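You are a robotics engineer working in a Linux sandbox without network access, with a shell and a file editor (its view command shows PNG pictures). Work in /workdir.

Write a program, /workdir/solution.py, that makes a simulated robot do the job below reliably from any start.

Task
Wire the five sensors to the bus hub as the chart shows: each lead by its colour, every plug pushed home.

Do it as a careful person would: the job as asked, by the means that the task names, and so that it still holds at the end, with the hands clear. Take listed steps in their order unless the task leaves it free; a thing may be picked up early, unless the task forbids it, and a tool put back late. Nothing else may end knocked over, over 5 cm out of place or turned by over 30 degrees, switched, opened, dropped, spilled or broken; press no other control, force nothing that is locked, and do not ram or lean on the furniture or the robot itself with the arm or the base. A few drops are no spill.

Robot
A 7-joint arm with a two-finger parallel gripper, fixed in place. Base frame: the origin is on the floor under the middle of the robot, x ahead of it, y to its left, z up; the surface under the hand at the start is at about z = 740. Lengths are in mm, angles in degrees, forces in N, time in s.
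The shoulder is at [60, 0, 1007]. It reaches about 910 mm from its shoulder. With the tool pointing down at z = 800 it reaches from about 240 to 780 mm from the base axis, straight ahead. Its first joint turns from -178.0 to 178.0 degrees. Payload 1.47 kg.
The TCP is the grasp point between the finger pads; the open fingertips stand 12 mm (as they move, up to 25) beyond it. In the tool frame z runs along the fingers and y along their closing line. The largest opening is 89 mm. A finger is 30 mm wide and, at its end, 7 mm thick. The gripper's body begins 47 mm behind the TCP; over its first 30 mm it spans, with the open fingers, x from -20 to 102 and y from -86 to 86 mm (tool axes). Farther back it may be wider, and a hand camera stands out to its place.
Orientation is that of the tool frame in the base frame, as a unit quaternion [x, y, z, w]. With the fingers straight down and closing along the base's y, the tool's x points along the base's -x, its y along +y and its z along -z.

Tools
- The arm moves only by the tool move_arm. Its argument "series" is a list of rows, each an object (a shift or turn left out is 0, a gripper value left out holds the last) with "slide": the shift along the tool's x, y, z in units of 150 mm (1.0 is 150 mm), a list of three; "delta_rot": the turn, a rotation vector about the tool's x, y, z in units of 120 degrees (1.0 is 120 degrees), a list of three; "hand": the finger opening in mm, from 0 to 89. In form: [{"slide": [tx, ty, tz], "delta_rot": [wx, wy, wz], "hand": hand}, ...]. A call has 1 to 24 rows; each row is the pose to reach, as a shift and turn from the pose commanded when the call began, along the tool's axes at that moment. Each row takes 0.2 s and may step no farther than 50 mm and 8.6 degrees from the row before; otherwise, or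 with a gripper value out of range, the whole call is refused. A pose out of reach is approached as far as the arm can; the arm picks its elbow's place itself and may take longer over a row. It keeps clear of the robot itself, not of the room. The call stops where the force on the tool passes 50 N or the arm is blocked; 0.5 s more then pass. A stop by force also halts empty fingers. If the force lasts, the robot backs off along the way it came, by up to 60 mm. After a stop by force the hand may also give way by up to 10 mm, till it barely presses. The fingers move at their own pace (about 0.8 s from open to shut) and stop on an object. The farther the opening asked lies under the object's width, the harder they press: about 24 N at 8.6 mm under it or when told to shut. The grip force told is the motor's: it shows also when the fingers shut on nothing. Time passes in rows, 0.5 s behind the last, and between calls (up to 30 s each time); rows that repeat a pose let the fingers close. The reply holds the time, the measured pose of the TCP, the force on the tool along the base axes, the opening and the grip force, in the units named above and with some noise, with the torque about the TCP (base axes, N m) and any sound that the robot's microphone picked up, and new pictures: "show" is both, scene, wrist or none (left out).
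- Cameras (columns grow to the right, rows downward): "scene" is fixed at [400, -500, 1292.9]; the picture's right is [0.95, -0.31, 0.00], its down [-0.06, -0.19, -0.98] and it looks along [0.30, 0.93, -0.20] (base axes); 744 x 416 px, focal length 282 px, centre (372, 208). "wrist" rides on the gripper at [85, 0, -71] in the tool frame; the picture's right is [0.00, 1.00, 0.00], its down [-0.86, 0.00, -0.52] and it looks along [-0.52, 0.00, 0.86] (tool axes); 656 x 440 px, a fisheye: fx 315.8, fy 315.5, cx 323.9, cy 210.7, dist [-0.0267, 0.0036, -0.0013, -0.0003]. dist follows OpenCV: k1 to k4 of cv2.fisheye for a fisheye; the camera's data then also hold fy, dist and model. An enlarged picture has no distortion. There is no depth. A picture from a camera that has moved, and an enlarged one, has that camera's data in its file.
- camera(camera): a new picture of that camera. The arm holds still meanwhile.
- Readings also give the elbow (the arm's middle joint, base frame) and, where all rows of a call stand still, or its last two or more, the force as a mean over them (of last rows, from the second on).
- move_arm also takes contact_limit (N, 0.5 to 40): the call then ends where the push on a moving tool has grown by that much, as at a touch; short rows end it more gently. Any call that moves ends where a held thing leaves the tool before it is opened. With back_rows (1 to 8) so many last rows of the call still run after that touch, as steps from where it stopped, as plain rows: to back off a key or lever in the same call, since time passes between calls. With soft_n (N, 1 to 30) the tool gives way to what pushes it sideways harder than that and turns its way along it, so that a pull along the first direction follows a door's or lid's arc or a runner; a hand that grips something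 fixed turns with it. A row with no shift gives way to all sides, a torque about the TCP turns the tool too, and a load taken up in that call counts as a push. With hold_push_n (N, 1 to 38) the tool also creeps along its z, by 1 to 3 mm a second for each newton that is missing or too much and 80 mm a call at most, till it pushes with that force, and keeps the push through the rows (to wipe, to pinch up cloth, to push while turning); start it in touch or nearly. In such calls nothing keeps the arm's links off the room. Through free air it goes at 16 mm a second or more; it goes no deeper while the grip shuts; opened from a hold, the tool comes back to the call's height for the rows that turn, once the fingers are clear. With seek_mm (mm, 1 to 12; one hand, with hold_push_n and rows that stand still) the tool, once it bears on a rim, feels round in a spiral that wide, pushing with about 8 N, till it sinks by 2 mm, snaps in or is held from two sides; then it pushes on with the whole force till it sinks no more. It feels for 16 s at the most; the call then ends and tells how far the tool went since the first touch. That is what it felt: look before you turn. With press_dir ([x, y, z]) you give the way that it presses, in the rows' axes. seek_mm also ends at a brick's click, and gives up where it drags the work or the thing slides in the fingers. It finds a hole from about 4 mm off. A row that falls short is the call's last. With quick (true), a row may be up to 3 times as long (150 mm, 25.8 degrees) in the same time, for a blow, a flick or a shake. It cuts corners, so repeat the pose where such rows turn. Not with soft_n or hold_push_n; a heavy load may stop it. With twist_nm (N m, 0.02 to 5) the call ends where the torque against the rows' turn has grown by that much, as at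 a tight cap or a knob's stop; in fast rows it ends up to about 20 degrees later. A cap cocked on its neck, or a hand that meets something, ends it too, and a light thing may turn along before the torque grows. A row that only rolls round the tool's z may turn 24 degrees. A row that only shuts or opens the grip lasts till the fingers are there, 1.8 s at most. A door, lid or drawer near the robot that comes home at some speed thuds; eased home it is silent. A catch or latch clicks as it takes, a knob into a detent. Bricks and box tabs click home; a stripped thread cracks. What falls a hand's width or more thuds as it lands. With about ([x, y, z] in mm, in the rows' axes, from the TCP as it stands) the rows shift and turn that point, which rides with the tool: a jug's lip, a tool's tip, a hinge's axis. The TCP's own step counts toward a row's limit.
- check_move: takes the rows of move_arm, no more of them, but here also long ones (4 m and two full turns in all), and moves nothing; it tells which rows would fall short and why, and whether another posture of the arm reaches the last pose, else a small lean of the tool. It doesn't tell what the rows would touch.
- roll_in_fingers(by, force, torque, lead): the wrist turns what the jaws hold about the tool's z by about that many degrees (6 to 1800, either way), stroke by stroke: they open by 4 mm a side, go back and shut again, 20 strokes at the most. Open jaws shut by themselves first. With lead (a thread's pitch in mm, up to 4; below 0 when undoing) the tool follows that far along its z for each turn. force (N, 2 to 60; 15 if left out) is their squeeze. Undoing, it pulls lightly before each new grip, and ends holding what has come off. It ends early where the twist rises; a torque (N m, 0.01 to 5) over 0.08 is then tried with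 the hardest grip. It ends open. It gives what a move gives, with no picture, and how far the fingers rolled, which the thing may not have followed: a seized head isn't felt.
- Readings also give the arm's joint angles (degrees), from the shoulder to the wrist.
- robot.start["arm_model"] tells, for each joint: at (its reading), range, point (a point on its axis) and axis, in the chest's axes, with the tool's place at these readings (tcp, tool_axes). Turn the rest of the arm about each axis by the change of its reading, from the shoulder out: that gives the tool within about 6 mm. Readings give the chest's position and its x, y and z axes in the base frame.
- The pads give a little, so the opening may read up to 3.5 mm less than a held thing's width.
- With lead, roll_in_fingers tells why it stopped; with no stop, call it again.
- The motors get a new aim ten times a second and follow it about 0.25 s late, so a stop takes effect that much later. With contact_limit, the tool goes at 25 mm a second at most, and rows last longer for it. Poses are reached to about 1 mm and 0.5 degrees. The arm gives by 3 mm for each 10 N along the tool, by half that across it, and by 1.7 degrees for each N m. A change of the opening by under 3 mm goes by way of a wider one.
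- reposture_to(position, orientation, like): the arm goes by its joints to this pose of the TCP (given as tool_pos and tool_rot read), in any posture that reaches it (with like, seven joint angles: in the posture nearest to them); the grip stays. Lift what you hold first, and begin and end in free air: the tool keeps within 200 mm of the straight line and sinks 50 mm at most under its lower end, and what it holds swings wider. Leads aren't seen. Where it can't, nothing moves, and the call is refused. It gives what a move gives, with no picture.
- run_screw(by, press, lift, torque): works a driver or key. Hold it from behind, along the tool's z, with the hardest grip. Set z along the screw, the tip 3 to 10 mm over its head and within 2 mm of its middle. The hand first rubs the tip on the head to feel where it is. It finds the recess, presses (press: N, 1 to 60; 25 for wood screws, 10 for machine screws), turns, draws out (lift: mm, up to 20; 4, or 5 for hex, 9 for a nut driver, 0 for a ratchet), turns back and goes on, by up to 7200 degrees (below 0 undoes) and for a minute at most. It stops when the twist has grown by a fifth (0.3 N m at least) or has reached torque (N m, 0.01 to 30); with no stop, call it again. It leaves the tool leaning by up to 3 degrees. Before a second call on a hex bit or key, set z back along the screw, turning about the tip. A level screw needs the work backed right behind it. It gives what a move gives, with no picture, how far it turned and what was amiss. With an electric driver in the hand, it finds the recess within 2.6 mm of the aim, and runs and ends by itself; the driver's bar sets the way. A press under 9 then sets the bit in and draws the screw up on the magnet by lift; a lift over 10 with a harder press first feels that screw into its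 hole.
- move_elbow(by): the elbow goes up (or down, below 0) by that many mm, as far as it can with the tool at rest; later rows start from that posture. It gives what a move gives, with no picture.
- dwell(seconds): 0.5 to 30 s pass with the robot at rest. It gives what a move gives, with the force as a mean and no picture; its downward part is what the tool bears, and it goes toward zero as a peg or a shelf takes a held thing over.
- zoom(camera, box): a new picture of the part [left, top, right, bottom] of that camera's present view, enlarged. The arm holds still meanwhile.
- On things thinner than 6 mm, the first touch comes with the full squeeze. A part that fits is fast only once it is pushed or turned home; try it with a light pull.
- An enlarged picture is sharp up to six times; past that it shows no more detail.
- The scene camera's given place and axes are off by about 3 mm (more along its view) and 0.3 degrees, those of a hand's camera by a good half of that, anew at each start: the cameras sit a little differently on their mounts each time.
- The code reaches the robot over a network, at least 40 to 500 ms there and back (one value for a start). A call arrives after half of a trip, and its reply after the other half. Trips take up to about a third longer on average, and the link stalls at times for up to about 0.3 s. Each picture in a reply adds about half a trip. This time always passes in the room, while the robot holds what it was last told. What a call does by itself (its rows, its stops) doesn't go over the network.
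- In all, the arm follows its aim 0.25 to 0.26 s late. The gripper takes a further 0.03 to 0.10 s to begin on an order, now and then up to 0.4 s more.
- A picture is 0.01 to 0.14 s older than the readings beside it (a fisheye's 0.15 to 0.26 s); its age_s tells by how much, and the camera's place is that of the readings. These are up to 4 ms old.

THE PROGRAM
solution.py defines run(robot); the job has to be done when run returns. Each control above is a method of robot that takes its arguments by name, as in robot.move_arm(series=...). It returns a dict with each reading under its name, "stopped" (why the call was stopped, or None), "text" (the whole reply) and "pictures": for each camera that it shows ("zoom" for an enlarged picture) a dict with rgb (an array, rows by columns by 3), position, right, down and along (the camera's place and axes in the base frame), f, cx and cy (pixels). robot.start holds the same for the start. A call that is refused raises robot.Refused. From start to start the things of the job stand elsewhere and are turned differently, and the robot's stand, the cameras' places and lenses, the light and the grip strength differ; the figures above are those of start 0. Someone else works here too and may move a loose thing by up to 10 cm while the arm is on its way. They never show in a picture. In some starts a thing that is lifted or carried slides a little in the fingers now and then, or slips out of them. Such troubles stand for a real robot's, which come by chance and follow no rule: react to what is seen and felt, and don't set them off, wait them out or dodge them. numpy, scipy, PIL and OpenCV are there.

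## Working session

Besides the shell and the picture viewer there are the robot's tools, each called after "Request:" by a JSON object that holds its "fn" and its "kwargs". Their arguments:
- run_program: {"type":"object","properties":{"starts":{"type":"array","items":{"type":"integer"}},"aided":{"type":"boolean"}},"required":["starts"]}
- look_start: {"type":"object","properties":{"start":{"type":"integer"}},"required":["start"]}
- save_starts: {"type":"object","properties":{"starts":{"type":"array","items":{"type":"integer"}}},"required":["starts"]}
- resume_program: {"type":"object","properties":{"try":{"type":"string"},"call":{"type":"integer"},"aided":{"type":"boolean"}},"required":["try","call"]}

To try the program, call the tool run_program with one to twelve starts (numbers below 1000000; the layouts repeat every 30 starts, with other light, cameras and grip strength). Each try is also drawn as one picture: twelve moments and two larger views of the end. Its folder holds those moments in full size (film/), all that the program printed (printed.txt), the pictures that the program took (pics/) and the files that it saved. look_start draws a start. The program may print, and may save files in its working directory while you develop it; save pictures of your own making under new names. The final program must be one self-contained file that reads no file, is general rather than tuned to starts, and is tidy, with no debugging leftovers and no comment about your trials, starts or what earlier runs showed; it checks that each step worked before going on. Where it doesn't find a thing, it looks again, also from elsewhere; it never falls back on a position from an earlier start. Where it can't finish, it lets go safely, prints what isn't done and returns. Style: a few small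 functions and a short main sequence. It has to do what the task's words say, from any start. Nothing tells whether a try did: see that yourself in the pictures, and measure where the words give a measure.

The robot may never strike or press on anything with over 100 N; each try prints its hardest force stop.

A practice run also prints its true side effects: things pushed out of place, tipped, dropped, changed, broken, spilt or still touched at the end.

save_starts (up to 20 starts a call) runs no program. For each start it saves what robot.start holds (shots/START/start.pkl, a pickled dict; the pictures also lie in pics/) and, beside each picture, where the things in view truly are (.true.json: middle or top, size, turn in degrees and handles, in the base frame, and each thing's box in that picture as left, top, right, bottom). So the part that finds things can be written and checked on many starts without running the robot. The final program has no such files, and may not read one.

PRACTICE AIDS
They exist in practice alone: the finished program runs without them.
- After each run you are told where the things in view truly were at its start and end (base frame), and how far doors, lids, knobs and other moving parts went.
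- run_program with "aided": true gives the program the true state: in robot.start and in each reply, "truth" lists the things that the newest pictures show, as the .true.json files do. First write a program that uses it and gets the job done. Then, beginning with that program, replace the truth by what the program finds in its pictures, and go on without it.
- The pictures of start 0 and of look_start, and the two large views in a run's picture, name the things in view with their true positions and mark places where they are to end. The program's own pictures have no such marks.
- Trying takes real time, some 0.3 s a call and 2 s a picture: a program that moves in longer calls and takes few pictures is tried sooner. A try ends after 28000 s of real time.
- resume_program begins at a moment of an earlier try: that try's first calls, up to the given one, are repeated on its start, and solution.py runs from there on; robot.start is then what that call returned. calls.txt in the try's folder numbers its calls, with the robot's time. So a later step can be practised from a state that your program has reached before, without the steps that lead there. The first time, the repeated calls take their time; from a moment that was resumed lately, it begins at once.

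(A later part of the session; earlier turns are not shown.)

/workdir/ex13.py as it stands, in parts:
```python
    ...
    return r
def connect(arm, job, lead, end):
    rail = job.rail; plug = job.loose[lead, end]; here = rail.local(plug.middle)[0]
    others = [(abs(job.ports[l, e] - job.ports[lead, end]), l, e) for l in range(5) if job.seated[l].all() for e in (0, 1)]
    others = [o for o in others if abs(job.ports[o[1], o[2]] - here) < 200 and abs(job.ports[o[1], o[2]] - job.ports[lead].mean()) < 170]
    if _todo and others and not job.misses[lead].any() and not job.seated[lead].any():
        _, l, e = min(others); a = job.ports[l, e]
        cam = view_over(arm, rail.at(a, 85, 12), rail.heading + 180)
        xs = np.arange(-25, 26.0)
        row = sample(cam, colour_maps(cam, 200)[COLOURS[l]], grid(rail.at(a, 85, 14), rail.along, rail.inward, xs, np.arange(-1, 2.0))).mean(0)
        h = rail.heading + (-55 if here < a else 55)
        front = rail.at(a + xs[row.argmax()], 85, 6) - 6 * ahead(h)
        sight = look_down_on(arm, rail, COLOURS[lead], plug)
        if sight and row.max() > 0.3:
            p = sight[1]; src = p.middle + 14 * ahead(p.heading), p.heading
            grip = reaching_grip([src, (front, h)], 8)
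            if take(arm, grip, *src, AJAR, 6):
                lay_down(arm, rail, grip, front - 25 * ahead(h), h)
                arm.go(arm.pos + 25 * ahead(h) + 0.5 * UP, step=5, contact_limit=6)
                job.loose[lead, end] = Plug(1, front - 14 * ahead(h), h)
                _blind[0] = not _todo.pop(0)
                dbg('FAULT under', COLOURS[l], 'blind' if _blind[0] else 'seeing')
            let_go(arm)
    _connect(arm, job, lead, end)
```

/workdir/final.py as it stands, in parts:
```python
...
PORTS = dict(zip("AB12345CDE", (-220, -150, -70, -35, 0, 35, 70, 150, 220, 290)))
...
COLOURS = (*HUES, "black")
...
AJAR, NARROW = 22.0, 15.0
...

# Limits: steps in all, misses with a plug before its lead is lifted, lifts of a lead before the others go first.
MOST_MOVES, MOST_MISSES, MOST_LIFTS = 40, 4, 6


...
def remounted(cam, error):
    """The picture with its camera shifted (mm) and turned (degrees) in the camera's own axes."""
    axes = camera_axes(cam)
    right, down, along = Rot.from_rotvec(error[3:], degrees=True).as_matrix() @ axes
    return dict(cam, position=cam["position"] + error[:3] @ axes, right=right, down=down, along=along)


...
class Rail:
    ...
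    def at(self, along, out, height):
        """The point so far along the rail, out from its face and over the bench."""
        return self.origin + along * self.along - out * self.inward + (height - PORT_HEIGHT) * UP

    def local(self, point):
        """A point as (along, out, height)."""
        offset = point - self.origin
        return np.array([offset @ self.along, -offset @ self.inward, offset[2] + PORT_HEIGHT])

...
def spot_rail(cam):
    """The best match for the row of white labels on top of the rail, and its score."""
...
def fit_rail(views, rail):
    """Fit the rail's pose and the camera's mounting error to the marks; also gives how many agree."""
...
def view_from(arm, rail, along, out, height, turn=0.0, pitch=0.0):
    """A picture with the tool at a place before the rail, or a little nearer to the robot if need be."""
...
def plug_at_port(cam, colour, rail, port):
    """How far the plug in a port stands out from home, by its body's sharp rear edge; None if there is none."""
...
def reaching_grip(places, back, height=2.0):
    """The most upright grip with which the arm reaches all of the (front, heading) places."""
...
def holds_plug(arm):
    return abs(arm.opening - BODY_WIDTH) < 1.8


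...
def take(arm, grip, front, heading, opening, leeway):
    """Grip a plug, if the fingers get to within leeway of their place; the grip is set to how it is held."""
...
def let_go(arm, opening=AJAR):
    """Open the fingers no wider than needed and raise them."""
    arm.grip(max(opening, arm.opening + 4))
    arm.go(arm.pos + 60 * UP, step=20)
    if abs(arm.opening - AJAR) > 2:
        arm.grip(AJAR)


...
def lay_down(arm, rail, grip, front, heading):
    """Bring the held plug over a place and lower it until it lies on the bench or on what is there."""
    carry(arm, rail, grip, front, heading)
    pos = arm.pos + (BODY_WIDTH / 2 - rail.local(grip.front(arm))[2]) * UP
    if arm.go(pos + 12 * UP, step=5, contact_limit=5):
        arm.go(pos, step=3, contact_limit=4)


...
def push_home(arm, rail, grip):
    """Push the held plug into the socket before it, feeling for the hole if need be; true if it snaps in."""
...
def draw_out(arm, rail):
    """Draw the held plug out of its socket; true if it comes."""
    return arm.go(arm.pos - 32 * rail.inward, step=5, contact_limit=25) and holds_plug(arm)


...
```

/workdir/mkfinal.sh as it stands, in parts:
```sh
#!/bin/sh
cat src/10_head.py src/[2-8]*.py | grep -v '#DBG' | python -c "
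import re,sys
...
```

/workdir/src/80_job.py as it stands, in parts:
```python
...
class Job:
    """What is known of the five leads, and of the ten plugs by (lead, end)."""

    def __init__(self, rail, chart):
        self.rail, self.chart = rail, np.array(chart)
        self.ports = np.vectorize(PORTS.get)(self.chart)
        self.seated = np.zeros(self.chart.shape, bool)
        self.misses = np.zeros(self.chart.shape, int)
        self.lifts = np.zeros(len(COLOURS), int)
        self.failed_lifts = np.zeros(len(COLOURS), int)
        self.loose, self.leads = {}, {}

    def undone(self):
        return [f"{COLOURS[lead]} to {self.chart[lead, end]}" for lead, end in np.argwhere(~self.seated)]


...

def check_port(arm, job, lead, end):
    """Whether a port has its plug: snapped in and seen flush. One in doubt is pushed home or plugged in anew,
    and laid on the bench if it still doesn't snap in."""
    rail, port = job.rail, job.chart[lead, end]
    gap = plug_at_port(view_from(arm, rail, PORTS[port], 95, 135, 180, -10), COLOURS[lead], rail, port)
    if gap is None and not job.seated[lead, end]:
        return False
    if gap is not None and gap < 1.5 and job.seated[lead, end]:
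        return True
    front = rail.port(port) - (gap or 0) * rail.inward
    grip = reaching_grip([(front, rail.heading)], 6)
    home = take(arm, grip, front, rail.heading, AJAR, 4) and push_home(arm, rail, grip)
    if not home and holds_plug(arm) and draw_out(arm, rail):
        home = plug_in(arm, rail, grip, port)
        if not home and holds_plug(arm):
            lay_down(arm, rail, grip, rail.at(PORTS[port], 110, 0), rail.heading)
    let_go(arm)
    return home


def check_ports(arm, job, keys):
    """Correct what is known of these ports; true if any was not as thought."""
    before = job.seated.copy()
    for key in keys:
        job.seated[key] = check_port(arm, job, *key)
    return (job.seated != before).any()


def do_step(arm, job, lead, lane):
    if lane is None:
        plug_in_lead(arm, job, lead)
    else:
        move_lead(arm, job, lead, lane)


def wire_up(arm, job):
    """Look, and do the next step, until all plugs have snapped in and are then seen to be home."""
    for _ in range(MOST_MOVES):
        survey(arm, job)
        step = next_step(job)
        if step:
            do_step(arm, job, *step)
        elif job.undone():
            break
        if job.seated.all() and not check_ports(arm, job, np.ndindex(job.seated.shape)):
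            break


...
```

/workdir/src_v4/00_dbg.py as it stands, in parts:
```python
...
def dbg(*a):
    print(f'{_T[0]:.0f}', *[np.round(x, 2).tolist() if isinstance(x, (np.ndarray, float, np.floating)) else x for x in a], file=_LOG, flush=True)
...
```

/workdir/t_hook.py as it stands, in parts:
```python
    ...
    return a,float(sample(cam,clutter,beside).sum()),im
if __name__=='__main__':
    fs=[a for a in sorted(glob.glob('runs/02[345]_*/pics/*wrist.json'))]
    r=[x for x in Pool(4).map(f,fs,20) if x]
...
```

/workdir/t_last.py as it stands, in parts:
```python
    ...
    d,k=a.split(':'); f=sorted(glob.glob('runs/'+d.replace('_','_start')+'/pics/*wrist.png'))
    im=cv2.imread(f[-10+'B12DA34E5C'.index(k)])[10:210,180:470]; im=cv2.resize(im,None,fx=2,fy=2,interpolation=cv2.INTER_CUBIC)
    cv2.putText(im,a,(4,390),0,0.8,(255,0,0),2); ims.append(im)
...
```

```bash
cd /workdir && python - <<'E'
import glob,numpy as np,collections
g=[];sc=[]
for f in sorted(glob.glob('runs/02[0-7]_*/log.txt')):
    L=[l.split() for l in open(f) if ' port ' in l[:12]]
    L=L[-10:]
    if len(L)==10:
        v=np.array([float(w[5]) for w in L]); s=np.array([float(w[3]) for w in L]); g+=v.tolist(); sc+=s.tolist()
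        if v.max()>0.3: print(f,v.round(2))
print(len(g),sorted(collections.Counter(np.round(np.array(g)*4)/4).items())); print(np.sort(sc)[:10].round(2))
E
```

```text
runs/020_start162/log.txt [-0.5 -0.  -1.  -1.5 -1.5 -1.5 -1.  -0.5 -0.   1. ]
runs/021_start181/log.txt [-0.5 -0.  -0.5 -0.5 -1.  -1.  -0.5 -0.5  0.5  1.5]
runs/021_start184/log.txt [-0.5 -0.5 -0.5 -1.  -1.  -1.  -1.  -1.5 -0.   1.5]
runs/021_start189/log.txt [ 0.  -0.5 -0.5 -1.  -1.  -1.  -0.5 -0.   1.5  2. ]
runs/021_start190/log.txt [-0.5 -0.5 -0.5 -0.  -1.5 -1.  -1.  -0.5  0.5  1. ]
runs/021_start194/log.txt [-0.5 -0.  -0.5 -0.5 -1.5 -1.5 -1.  -1.   0.   0.5]
runs/021_start195/log.txt [ 0.  -0.   0.   0.  -1.5 -1.  -0.5 -0.5  0.5  1. ]
runs/021_start196/log.txt [-0.5  0.  -0.  -0.5 -1.5 -1.  -1.  -1.  -0.   0.5]
runs/021_start198/log.txt [-0.5 -0.5 -1.  -1.5 -1.  -0.5 -1.   0.   2.   1. ]
runs/021_start199/log.txt [-0.  -0.5 -0.5 -0.  -1.  -1.  -1.  -1.  -0.   0.5]
runs/021_start200/log.txt [-0.5 -2.  -2.  -1.5 -1.   0.5  3.5  3.5  4.5  2.5]
runs/021_start202/log.txt [-0.5 -0.5 -0.  -0.5 -1.5 -1.5 -1.  -1.   0.   0.5]
runs/022_start205/log.txt [-0.75 -0.75 -0.5  -0.5  -1.   -0.25 -0.75 -0.75 -0.75  8.25]
runs/022_start207/log.txt [-0.5  -0.75 -0.5  -0.5  -0.75 -0.75 -1.    6.75 -0.75 -1.  ]
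runs/022_start219/log.txt [ 9.   -0.75 -0.75 -0.5  -0.25 -0.75 -0.5  -0.5  -0.75 -0.75]
runs/026_start45014/log.txt [99.   99.   99.   99.   99.   99.   99.   99.   -0.5  -0.75]
270 [(np.float64(-2.0), 2), (np.float64(-1.5), 13), (np.float64(-1.25), 6), (np.float64(-1.0), 57), (np.float64(-0.75), 53), (np.float64(-0.5), 71), (np.float64(-0.25), 7), (np.float64(-0.0), 29), (np.float64(0.5), 8), (np.float64(1.0), 4), (np.float64(1.5), 3), (np.float64(2.0), 2), (np.float64(2.5), 1), (np.float64(3.5), 2), (np.float64(4.5), 1), (np.float64(6.75), 1), (np.float64(8.25), 1), (np.float64(9.0), 1), (np.float64(99.0), 8)]
[0.   0.   0.   0.   0.   0.   0.   0.   0.79 0.79]
```

```bash
cd /workdir && cat > t_gap4.py <<'E'
import glob,json,collections
from final import *
from multiprocessing import Pool
COL=dict(zip('B12DA34E5C',np.repeat(COLOURS,2)))
def load(a):
    cam={k:(np.array(v) if isinstance(v,list) else v) for k,v in json.load(open(a)).items()}
    cam['rgb']=cv2.imread(a[:-4]+'png')[...,::-1].copy(); return cam
def f(d):
    fs=sorted(glob.glob(d+'/pics/*wrist.json'),key=lambda s:int(s.split('/')[-1].split('_')[0]))
    cams=[load(a) for a in fs[:16]]
    k=next(i for i,c in enumerate(cams) if c['position'][2]<935)
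    views=cams[k-1:k+5]
    rail,err,agree=fit_rail(views,spot_rail(views[0])[1])
    out=[]
    for a in fs[k+5:]:
        j=json.load(open(a)); l=rail.local(np.array(j['position']))
        if abs(l[2]-220)<4 and l[1]<40:
            port=min(PORTS,key=lambda p:abs(PORTS[p]-l[0]))
            g=plug_at_port(remounted(load(a),err),COL[port],rail,port)
            out.append((port,None if g is None else round(float(g),2)))
    return d,agree,out
if __name__=='__main__':
    g=[]
    for d,agree,out in Pool(4).map(f,sorted(glob.glob('runs/02[345]_*'))):
        v=[x[1] for x in out[-10:]]
        if '45014' in d or None in v or max(v)>0.1: print(d,agree,out)
        else: pass
        if '45014' not in d: g+=v
    print(sorted(collections.Counter(round(x*4)/4 for x in g if x is not None).items()), g.count(None))
E
time python t_gap4.py
```

```text
runs/023_start317 57 [('B', -1.0), ('1', -0.75), ('2', -0.5), ('D', 0.25), ('A', -0.75), ('3', -0.5), ('4', -0.75), ('E', -0.25), ('5', -0.5), ('C', -0.5)]
runs/023_start321 57 [('B', -1.0), ('1', -1.0), ('2', -0.25), ('D', 0.25), ('A', -1.0), ('3', -1.0), ('4', -0.75), ('E', -0.5), ('5', -0.75), ('C', -0.5)]
runs/024_start1202 57 [('B', -0.75), ('1', -1.0), ('2', -0.5), ('D', 0.25), ('A', -1.0), ('3', -0.75), ('4', -0.75), ('E', -0.5), ('5', -0.75), ('C', -0.5)]
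runs/024_start1215 55 [('2', None), ('D', None), ('B', -0.5), ('1', -0.25), ('2', -0.25), ('D', 0.25), ('A', -0.25), ('3', -0.25), ('4', -0.25), ('E', -0.5), ('5', -0.25), ('C', -0.5)]
runs/024_start1226 57 [('B', -0.75), ('1', -0.5), ('2', 0.25), ('D', -0.25), ('A', -0.75), ('3', -0.5), ('4', -0.25), ('E', -0.25), ('5', -0.75), ('C', -0.5)]
runs/025_start45014 55 [('B', None), ('1', None), ('1', 1.75), ('1', 1.75), ('A', None), ('3', None), ('B', -0.75), ('1', 1.75), ('1', 1.75), ('2', -0.5), ('D', -0.5), ('A', -0.5), ('3', 1.25), ('4', -1.0), ('E', -0.75), ('5', None), ('5', 8.75), ('C', -1.0), ('5', 8.5), ('5', -0.5)]
runs/025_start45019 56 [('B', -0.75), ('1', -0.75), ('2', -0.5), ('D', 0.25), ('A', -0.5), ('3', -0.5), ('4', -0.75), ('E', -0.25), ('5', -0.25), ('C', -0.75)]
[(-1.5, 1), (-1.25, 6), (-1.0, 59), (-0.75, 102), (-0.5, 73), (-0.25, 40), (0.0, 3), (0.25, 6)] 0
real	1m18.848s
user	2m19.846s
sys	0m10.598s
```

```bash
cd /workdir && python - <<'E'
p='src/80_job.py'; s=open(p).read()
s=s.replace('''    """What is known of the five leads, and of the ten plugs by (lead, end)."""''','''    """What is known of the five leads, and of the ten plugs by (lead, end).
    A plug is home if it is seated, having snapped in, and was flush when last looked at."""''')
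s=s.replace('''        self.misses = np.zeros(self.chart.shape, int)
''','''        self.flush = np.zeros(self.chart.shape, bool)
        self.misses = np.zeros(self.chart.shape, int)
        self.unplugged = np.zeros(self.chart.shape, int)
''')
s=s.replace('''for lead, end in np.argwhere(~self.seated)]
''','''for lead, end in np.argwhere(~self.seated | ~self.flush)]
''')
s=s.replace('''            connect(arm, job, lead, end)
        if not job''','''            connect(arm, job, lead, end)
        if job.seated[lead, end]:
            check_port(arm, job, lead, end)
        if not job''')
a=s.index('def check_port('); b=s.index('def do_step(')
s=s[:a]+'''def check_port(arm, job, lead, end):
    """Look at a port. A plug there that hasn't snapped in is pushed. One that won't go home, or snapped in
    but isn't flush, may have a cable caught behind it: it is drawn out and laid on the bench."""
    rail, port, snapped = job.rail, job.chart[lead, end], job.seated[lead, end]
    gap = plug_at_port(view_from(arm, rail, PORTS[port], 95, 135, 180, -10), COLOURS[lead], rail, port)
    job.flush[lead, end] = gap is not None and gap < 0.8
    if not snapped and gap is None or snapped and (job.flush[lead, end] or job.unplugged[lead, end] >= MOST_UNPLUGS):
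        return
    front = rail.port(port) - (gap or 0) * rail.inward
    grip = reaching_grip([(front, rail.heading)], 6)
    held = take(arm, grip, front, rail.heading, AJAR, 4)
    job.seated[lead, end] = held and not snapped and push_home(arm, rail, grip)
    if not job.seated[lead, end] and holds_plug(arm) and draw_out(arm, rail):
        lay_down(arm, rail, grip, rail.at(PORTS[port], 110, 0), rail.heading)
        job.unplugged[lead, end] += 1
        dbg('UNPLUGGED')  #DBG
    let_go(arm)


def check_ports(arm, job, keys):
    """Check these ports; true if any was not as thought."""
    before = job.seated.copy()
    for key in keys:
        check_port(arm, job, *key)
    return (job.seated != before).any()


'''+s[b:]
s=s.replace("        elif job.undone():\n","        elif not job.seated.all():\n")
open(p,'w').write(s)
p='src/10_head.py'; s=open(p).read()
s=s.replace('''# Limits: steps in all, misses with a plug before its lead is lifted, lifts of a lead before the others go first.
MOST_MOVES, MOST_MISSES, MOST_LIFTS = 40, 4, 6
''','''# Limits: steps in all, misses with a plug before its lead is lifted, lifts of a lead before the others go first,
# and how often a plug that isn't flush is plugged in anew.
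MOST_MOVES, MOST_MISSES, MOST_LIFTS, MOST_UNPLUGS = 40, 4, 6, 3
''')
open(p,'w').write(s)
E
./mkfinal.sh final.py; python lint.py final.py; ./mk.sh ex13.py && python -c "import solution"
```

```text
unused top ['run']
Arm unused [] set()
Rail unused [] set()
Grip unused [] set()
Job unused [] set()
top_view unused {'layer'}
98 functions; longest [(23, 'spot_rail'), (24, 'loose_plugs'), (25, 'find_plugs'), (25, 'step_costs'), (26, 'lift_into_lane'), (27, 'fit_rail')]
```

Request:
{"fn": "run_program", "kwargs": {"starts": [14,4,9,16,18,20,46,44]}}

```text
start 14: the program ran to its end; ended at 1343 s after 749 calls; force stops 0; side effects: none; picture: runs/029_start14/film.png
truly, at the start (base frame, mm): red lead middle [84.0, 485.0, 742.0]; red plug middle [201.0, 540.0, 746.0], turned -75.0 degrees; red plug middle [214.0, 494.0, 746.0], turned -75.0 degrees; yellow lead middle [402.0, 250.0, 742.0]; yellow plug middle [501.0, 330.0, 746.0], turned -61.0 degrees; yellow plug middle [528.0, 289.0, 746.0], turned -64.0 degrees; green lead middle [295.0, 282.0, 742.0]; green plug middle [366.0, 394.0, 746.0], turned -34.0 degrees; green plug middle [392.0, 361.0, 746.0], turned -45.0 degrees; blue lead middle [197.0, 500.0, 742.0]; blue plug middle [192.0, 630.0, 746.0], turned -9.0 degrees; blue plug middle [240.0, 623.0, 746.0], turned -8.0 degrees; black lead middle [264.0, 397.0, 742.0]; black plug middle [327.0, 511.0, 746.0], turned -40.0 degrees; black plug middle [364.0, 480.0, 746.0], turned -40.0 degrees
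truly, at the end (base frame, mm): red lead middle [168.0, 543.0, 753.0]; red plug middle [225.0, 663.0, 772.0], turned -45.0 degrees; red plug middle [281.0, 606.0, 772.0], turned -45.0 degrees; yellow lead middle [320.0, 414.0, 755.0]; yellow plug middle [306.0, 582.0, 772.0], turned -45.0 degrees; yellow plug middle [486.0, 401.0, 772.0], turned -45.0 degrees; green lead middle [172.0, 552.0, 758.0]; green plug middle [175.0, 712.0, 772.0], turned -44.0 degrees; green plug middle [330.0, 557.0, 772.0], turned -46.0 degrees; blue lead middle [368.0, 366.0, 756.0]; blue plug middle [356.0, 532.0, 772.0], turned -45.0 degrees; blue plug middle [536.0, 352.0, 772.0], turned -45.0 degrees; black lead middle [303.0, 465.0, 755.0]; black plug middle [380.0, 508.0, 772.0], turned -45.0 degrees; black plug middle [437.0, 451.0, 772.0], turned -45.0 degrees
The yellow plug for port 2 didn't go in at this attempt.
All ten plugs are home.

start 4: the program ran to its end; ended at 2302 s after 974 calls; force stops 1, the hardest at 323 N; side effects: none; picture: runs/029_start4/film.png
truly, at the start (base frame, mm): red lead middle [267.0, 273.0, 742.0]; red plug middle [298.0, 399.0, 746.0], turned -25.0 degrees; red plug middle [342.0, 378.0, 746.0], turned -25.0 degrees; yellow lead middle [529.0, 132.0, 742.0]; yellow plug middle [604.0, 238.0, 746.0], turned -46.0 degrees; yellow plug middle [638.0, 204.0, 746.0], turned -46.0 degrees; green lead middle [420.0, 241.0, 742.0]; green plug middle [498.0, 345.0, 746.0], turned -47.0 degrees; green plug middle [530.0, 310.0, 746.0], turned -47.0 degrees; blue lead middle [156.0, 406.0, 742.0]; blue plug middle [211.0, 523.0, 746.0], turned -36.0 degrees; blue plug middle [250.0, 495.0, 746.0], turned -36.0 degrees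; black lead middle [337.0, 342.0, 743.0]; black plug middle [419.0, 441.0, 746.0], turned -52.0 degrees; black plug middle [449.0, 403.0, 746.0], turned -52.0 degrees; orange brush block middle [81.0, 612.0, 777.0], turned -45.0 degrees
truly, at the end (base frame, mm): red lead middle [272.0, 441.0, 751.0]; red plug middle [331.0, 557.0, 772.0], turned -45.0 degrees; red plug middle [387.0, 501.0, 772.0], turned -45.0 degrees; yellow lead middle [447.0, 333.0, 765.0]; yellow plug middle [412.0, 476.0, 772.0], turned -45.0 degrees; yellow plug middle [592.0, 296.0, 772.0], turned -45.0 degrees; green lead middle [286.0, 445.0, 754.0]; green plug middle [437.0, 451.0, 772.0], turned 135.0 degrees; green plug middle [281.0, 607.0, 772.0], turned 135.0 degrees; blue lead middle [475.0, 260.0, 755.0]; blue plug middle [462.0, 426.0, 772.0], turned -45.0 degrees; blue plug middle [642.0, 246.0, 772.0], turned -45.0 degrees; black lead middle [410.0, 356.0, 755.0]; black plug middle [487.0, 402.0, 772.0], turned -45.0 degrees; black plug middle [543.0, 345.0, 772.0], turned -45.0 degrees
The yellow plug for port 2 didn't go in at this attempt.
The green plug for port 3 didn't go in at this attempt.
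The green lead didn't get to its lane at this attempt.
The green plug for port A didn't go in at this attempt.
All ten plugs are home.

start 9: the program ran to its end; ended at 1352 s after 646 calls; force stops 0; side effects: none; picture: runs/029_start9/film.png
truly, at the start (base frame, mm): red lead middle [279.0, 343.0, 742.0]; red plug middle [332.0, 464.0, 746.0], turned -32.0 degrees; red plug middle [366.0, 434.0, 746.0], turned -35.0 degrees; yellow lead middle [467.0, 204.0, 742.0]; yellow plug middle [566.0, 289.0, 746.0], turned -60.0 degrees; yellow plug middle [590.0, 247.0, 746.0], turned -60.0 degrees; green lead middle [320.0, 231.0, 742.0]; green plug middle [431.0, 298.0, 746.0], turned -69.0 degrees; green plug middle [448.0, 253.0, 746.0], turned -69.0 degrees; blue lead middle [144.0, 507.0, 742.0]; blue plug middle [226.0, 607.0, 746.0], turned -50.0 degrees; blue plug middle [257.0, 571.0, 746.0], turned -50.0 degrees; black lead middle [359.0, 311.0, 743.0]; black plug middle [460.0, 395.0, 746.0], turned -58.0 degrees; black plug middle [481.0, 352.0, 746.0], turned -66.0 degrees; orange brush block middle [81.0, 612.0, 777.0], turned -45.0 degrees
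truly, at the end (base frame, mm): red lead middle [278.0, 438.0, 751.0]; red plug middle [331.0, 557.0, 772.0], turned -45.0 degrees; red plug middle [387.0, 501.0, 772.0], turned -45.0 degrees; yellow lead middle [437.0, 307.0, 756.0]; yellow plug middle [412.0, 476.0, 772.0], turned -45.0 degrees; yellow plug middle [592.0, 295.0, 772.0], turned -45.0 degrees; green lead middle [279.0, 447.0, 761.0]; green plug middle [281.0, 607.0, 772.0], turned -45.0 degrees; green plug middle [437.0, 451.0, 772.0], turned -45.0 degrees; blue lead middle [474.0, 260.0, 756.0]; blue plug middle [462.0, 426.0, 772.0], turned -45.0 degrees; blue plug middle [642.0, 246.0, 772.0], turned -45.0 degrees; black lead middle [411.0, 367.0, 762.0]; black plug middle [486.0, 402.0, 772.0], turned -46.0 degrees; black plug middle [543.0, 345.0, 772.0], turned -45.0 degrees
The yellow plug for port 2 didn't go in at this attempt.
All ten plugs are home.

start 16: the program ran to its end; ended at 2295 s after 1319 calls; force stops 0; side effects: none; picture: runs/029_start16/film.png
truly, at the start (base frame, mm): red lead middle [258.0, 436.0, 744.0]; red plug middle [336.0, 539.0, 746.0], turned -47.0 degrees; red plug middle [369.0, 504.0, 746.0], turned -46.0 degrees; yellow lead middle [532.0, 151.0, 742.0]; yellow plug middle [568.0, 275.0, 746.0], turned -26.0 degrees; yellow plug middle [611.0, 254.0, 746.0], turned -26.0 degrees; green lead middle [400.0, 202.0, 742.0]; green plug middle [462.0, 316.0, 746.0], turned -39.0 degrees; green plug middle [500.0, 286.0, 746.0], turned -39.0 degrees; blue lead middle [201.0, 439.0, 742.0]; blue plug middle [241.0, 566.0, 746.0], turned -27.0 degrees; blue plug middle [275.0, 540.0, 746.0], turned -29.0 degrees; black lead middle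 [341.0, 286.0, 742.0]; black plug middle [409.0, 396.0, 746.0], turned -42.0 degrees; black plug middle [445.0, 364.0, 746.0], turned -42.0 degrees
truly, at the end (base frame, mm): red lead middle [307.0, 475.0, 753.0]; red plug middle [366.0, 592.0, 772.0], turned -45.0 degrees; red plug middle [423.0, 536.0, 772.0], turned -45.0 degrees; yellow lead middle [499.0, 394.0, 771.0]; yellow plug middle [448.0, 511.0, 772.0], turned -45.0 degrees; yellow plug middle [628.0, 331.0, 772.0], turned -45.0 degrees; green lead middle [316.0, 479.0, 759.0]; green plug middle [316.0, 641.0, 772.0], turned -45.0 degrees; green plug middle [472.0, 486.0, 772.0], turned -45.0 degrees; blue lead middle [510.0, 294.0, 755.0]; blue plug middle [496.0, 460.0, 772.0], turned -45.0 degrees; blue plug middle [677.0, 281.0, 772.0], turned -45.0 degrees; black lead middle [438.0, 377.0, 755.0]; black plug middle [522.0, 437.0, 772.0], turned -46.0 degrees; black plug middle [578.0, 381.0, 772.0], turned -46.0 degrees
The yellow plug for port 2 didn't go in at this attempt.
The green plug for port 3 didn't go in at this attempt.
The blue plug for port 4 didn't go in at this attempt.
The blue plug for port 4 didn't go in at this attempt.
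The blue plug for port 4 didn't go in at this attempt.
The green plug for port 3 didn't go in at this attempt.
The green plug for port 3 didn't go in at this attempt.
The green plug for port 3 didn't go in at this attempt.
The green lead didn't get to its lane at this attempt.
Not done: blue to 4

start 18: the program ran to its end; ended at 1676 s after 900 calls; force stops 0; side effects: none; picture: runs/029_start18/film.png
truly, at the start (base frame, mm): red lead middle [155.0, 404.0, 742.0]; red plug middle [261.0, 479.0, 746.0], turned -65.0 degrees; red plug middle [281.0, 436.0, 746.0], turned -65.0 degrees; yellow lead middle [525.0, 119.0, 742.0]; yellow plug middle [550.0, 247.0, 746.0], turned -22.0 degrees; yellow plug middle [595.0, 229.0, 746.0], turned -22.0 degrees; green lead middle [225.0, 276.0, 742.0]; green plug middle [322.0, 362.0, 746.0], turned -59.0 degrees; green plug middle [347.0, 320.0, 746.0], turned -59.0 degrees; blue lead middle [79.0, 559.0, 742.0]; blue plug middle [189.0, 628.0, 746.0], turned -68.0 degrees; blue plug middle [206.0, 584.0, 746.0], turned -68.0 degrees; black lead middle [342.0, 346.0, 743.0]; black plug middle [436.0, 416.0, 746.0], turned -46.0 degrees; black plug middle [470.0, 382.0, 746.0], turned -46.0 degrees
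truly, at the end (base frame, mm): red lead middle [238.0, 475.0, 752.0]; red plug middle [296.0, 593.0, 772.0], turned -45.0 degrees; red plug middle [352.0, 536.0, 772.0], turned -45.0 degrees; yellow lead middle [412.0, 387.0, 762.0]; yellow plug middle [377.0, 511.0, 772.0], turned -45.0 degrees; yellow plug middle [557.0, 331.0, 772.0], turned -45.0 degrees; green lead middle [242.0, 483.0, 755.0]; green plug middle [246.0, 642.0, 772.0], turned -45.0 degrees; green plug middle [401.0, 486.0, 772.0], turned -45.0 degrees; blue lead middle [441.0, 294.0, 758.0]; blue plug middle [426.0, 462.0, 772.0], turned -45.0 degrees; blue plug middle [607.0, 281.0, 772.0], turned -45.0 degrees; black lead middle [373.0, 369.0, 755.0]; black plug middle [451.0, 436.0, 772.0], turned -45.0 degrees; black plug middle [508.0, 380.0, 772.0], turned -45.0 degrees
The green lead didn't get to its lane at this attempt.
The green plug for port 3 didn't go in at this attempt.
The blue plug for port 4 didn't go in at this attempt.
The blue plug for port 4 didn't go in at this attempt.
All ten plugs are home.

start 20: the program ran to its end; ended at 1879 s after 961 calls; force stops 1, the hardest at 50 N; side effects: none; picture: runs/029_start20/film.png
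truly, at the start (base frame, mm): red lead middle [436.0, 249.0, 746.0]; red plug middle [565.0, 244.0, 746.0], turned -105.0 degrees; red plug middle [553.0, 197.0, 746.0], turned -105.0 degrees; yellow lead middle [412.0, -67.0, 743.0]; yellow plug middle [542.0, -85.0, 746.0], turned -107.0 degrees; yellow plug middle [525.0, -130.0, 746.0], turned -109.0 degrees; green lead middle [428.0, -24.0, 743.0]; green plug middle [549.0, 26.0, 746.0], turned -74.0 degrees; green plug middle [553.0, -8.0, 746.0], turned -74.0 degrees; blue lead middle [346.0, 293.0, 742.0]; blue plug middle [471.0, 330.0, 746.0], turned -84.0 degrees; blue plug middle [476.0, 282.0, 746.0], turned -84.0 degrees; black lead middle [399.0, 154.0, 742.0]; black plug middle [529.0, 156.0, 746.0], turned -100.0 degrees; black plug middle [521.0, 109.0, 746.0], turned -100.0 degrees
truly, at the end (base frame, mm): red lead middle [453.0, 275.0, 758.0]; red plug middle [578.0, 310.0, 772.0], turned -90.0 degrees; red plug middle [578.0, 230.0, 772.0], turned -90.0 degrees; yellow lead middle [469.0, 70.0, 755.0]; yellow plug middle [578.0, 195.0, 772.0], turned -90.0 degrees; yellow plug middle [578.0, -60.0, 772.0], turned -90.0 degrees; green lead middle [501.0, 260.0, 774.0]; green plug middle [578.0, 380.0, 772.0], turned -90.0 degrees; green plug middle [578.0, 160.0, 772.0], turned -90.0 degrees; blue lead middle [469.0, -3.0, 758.0]; blue plug middle [578.0, 125.0, 772.0], turned -90.0 degrees; blue plug middle [578.0, -130.0, 772.0], turned -91.0 degrees; black lead middle [473.0, 86.0, 761.0]; black plug middle [578.0, 90.0, 772.0], turned -89.0 degrees; black plug middle [578.0, 10.0, 772.0], turned -90.0 degrees
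The blue plug for port 4 didn't go in at this attempt.
The blue lead didn't get to its lane at this attempt.
The blue lead didn't get to its lane at this attempt.
The blue lead didn't get to its lane at this attempt.
All ten plugs are home.

start 46: the program ran to its end; ended at 2961 s after 1686 calls; force stops 0; side effects: none; picture: runs/029_start46/film.png
truly, at the start (base frame, mm): red lead middle [258.0, 436.0, 744.0]; red plug middle [336.0, 539.0, 746.0], turned -47.0 degrees; red plug middle [369.0, 504.0, 746.0], turned -46.0 degrees; yellow lead middle [532.0, 151.0, 742.0]; yellow plug middle [568.0, 275.0, 746.0], turned -26.0 degrees; yellow plug middle [611.0, 254.0, 746.0], turned -26.0 degrees; green lead middle [400.0, 202.0, 742.0]; green plug middle [462.0, 316.0, 746.0], turned -39.0 degrees; green plug middle [500.0, 286.0, 746.0], turned -39.0 degrees; blue lead middle [201.0, 439.0, 742.0]; blue plug middle [241.0, 566.0, 746.0], turned -27.0 degrees; blue plug middle [275.0, 540.0, 746.0], turned -29.0 degrees; black lead middle [341.0, 286.0, 742.0]; black plug middle [409.0, 396.0, 746.0], turned -42.0 degrees; black plug middle [445.0, 364.0, 746.0], turned -42.0 degrees
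truly, at the end (base frame, mm): red lead middle [306.0, 476.0, 753.0]; red plug middle [366.0, 593.0, 772.0], turned -45.0 degrees; red plug middle [423.0, 536.0, 772.0], turned -45.0 degrees; yellow lead middle [104.0, 378.0, 573.0]; yellow plug middle [143.0, 377.0, 751.0], turned -111.0 degrees; green lead middle [320.0, 478.0, 760.0]; green plug middle [317.0, 642.0, 772.0], turned -45.0 degrees; green plug middle [472.0, 486.0, 772.0], turned -45.0 degrees; blue lead middle [509.0, 296.0, 758.0]; blue plug middle [497.0, 462.0, 772.0], turned -45.0 degrees; blue plug middle [677.0, 281.0, 772.0], turned -46.0 degrees; black lead middle [461.0, 320.0, 754.0]; black plug middle [522.0, 437.0, 772.0], turned -45.0 degrees; black plug middle [578.0, 380.0, 772.0], turned -45.0 degrees; brown stock carton middle [926.0, 240.0, 760.0], turned -42.0 degrees
The green plug for port 3 didn't go in at this attempt.
The green plug for port 3 didn't go in at this attempt.
The green plug for port 3 didn't go in at this attempt.
The green plug for port 3 didn't go in at this attempt.
The green plug for port 3 didn't go in at this attempt.
The green plug for port 3 didn't go in at this attempt.
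The green plug for port 3 didn't go in at this attempt.
The green plug for port 3 didn't go in at this attempt.
The yellow plug for port 2 didn't go in at this attempt.
The yellow plug for port 2 didn't go in at this attempt.
The yellow plug for port 2 didn't go in at this attempt.
The yellow plug for port 2 didn't go in at this attempt.
The yellow plug for port 2 didn't go in at this attempt.
The yellow plug for port 2 didn't go in at this attempt.
The yellow plug for port 2 didn't go in at this attempt.
The yellow lead didn't get to its lane at this attempt.
The yellow plug for port 2 didn't go in at this attempt.
The yellow lead didn't get to its lane at this attempt.
Something was heard to fall.
The yellow lead didn't get to its lane at this attempt.
The yellow lead didn't get to its lane at this attempt.
The yellow lead didn't get to its lane at this attempt.
The yellow lead didn't get to its lane at this attempt.
The yellow lead didn't get to its lane at this attempt.
The yellow lead didn't get to its lane at this attempt.
Not done: yellow to 2

start 44: the program ran to its end; ended at 1189 s after 602 calls; force stops 0; side effects: none; picture: runs/029_start44/film.png
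truly, at the start (base frame, mm): red lead middle [84.0, 485.0, 742.0]; red plug middle [201.0, 540.0, 746.0], turned -75.0 degrees; red plug middle [214.0, 494.0, 746.0], turned -75.0 degrees; yellow lead middle [402.0, 250.0, 742.0]; yellow plug middle [501.0, 330.0, 746.0], turned -61.0 degrees; yellow plug middle [528.0, 289.0, 746.0], turned -64.0 degrees; green lead middle [295.0, 282.0, 742.0]; green plug middle [366.0, 394.0, 746.0], turned -34.0 degrees; green plug middle [392.0, 361.0, 746.0], turned -45.0 degrees; blue lead middle [197.0, 500.0, 742.0]; blue plug middle [192.0, 630.0, 746.0], turned -9.0 degrees; blue plug middle [240.0, 623.0, 746.0], turned -8.0 degrees; black lead middle [264.0, 397.0, 742.0]; black plug middle [327.0, 511.0, 746.0], turned -40.0 degrees; black plug middle [364.0, 480.0, 746.0], turned -40.0 degrees
truly, at the end (base frame, mm): red lead middle [167.0, 544.0, 753.0]; red plug middle [225.0, 663.0, 772.0], turned -45.0 degrees; red plug middle [281.0, 607.0, 772.0], turned -45.0 degrees; yellow lead middle [320.0, 414.0, 757.0]; yellow plug middle [306.0, 582.0, 772.0], turned -45.0 degrees; yellow plug middle [486.0, 402.0, 772.0], turned -45.0 degrees; green lead middle [172.0, 553.0, 758.0]; green plug middle [175.0, 713.0, 772.0], turned -45.0 degrees; green plug middle [331.0, 557.0, 772.0], turned -45.0 degrees; blue lead middle [368.0, 366.0, 757.0]; blue plug middle [356.0, 532.0, 772.0], turned -45.0 degrees; blue plug middle [536.0, 352.0, 772.0], turned -45.0 degrees; black lead middle [318.0, 392.0, 753.0]; black plug middle [380.0, 508.0, 772.0], turned -45.0 degrees; black plug middle [437.0, 451.0, 772.0], turned -45.0 degrees
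The green plug for port 3 didn't go in at this attempt.
All ten plugs are home.
```

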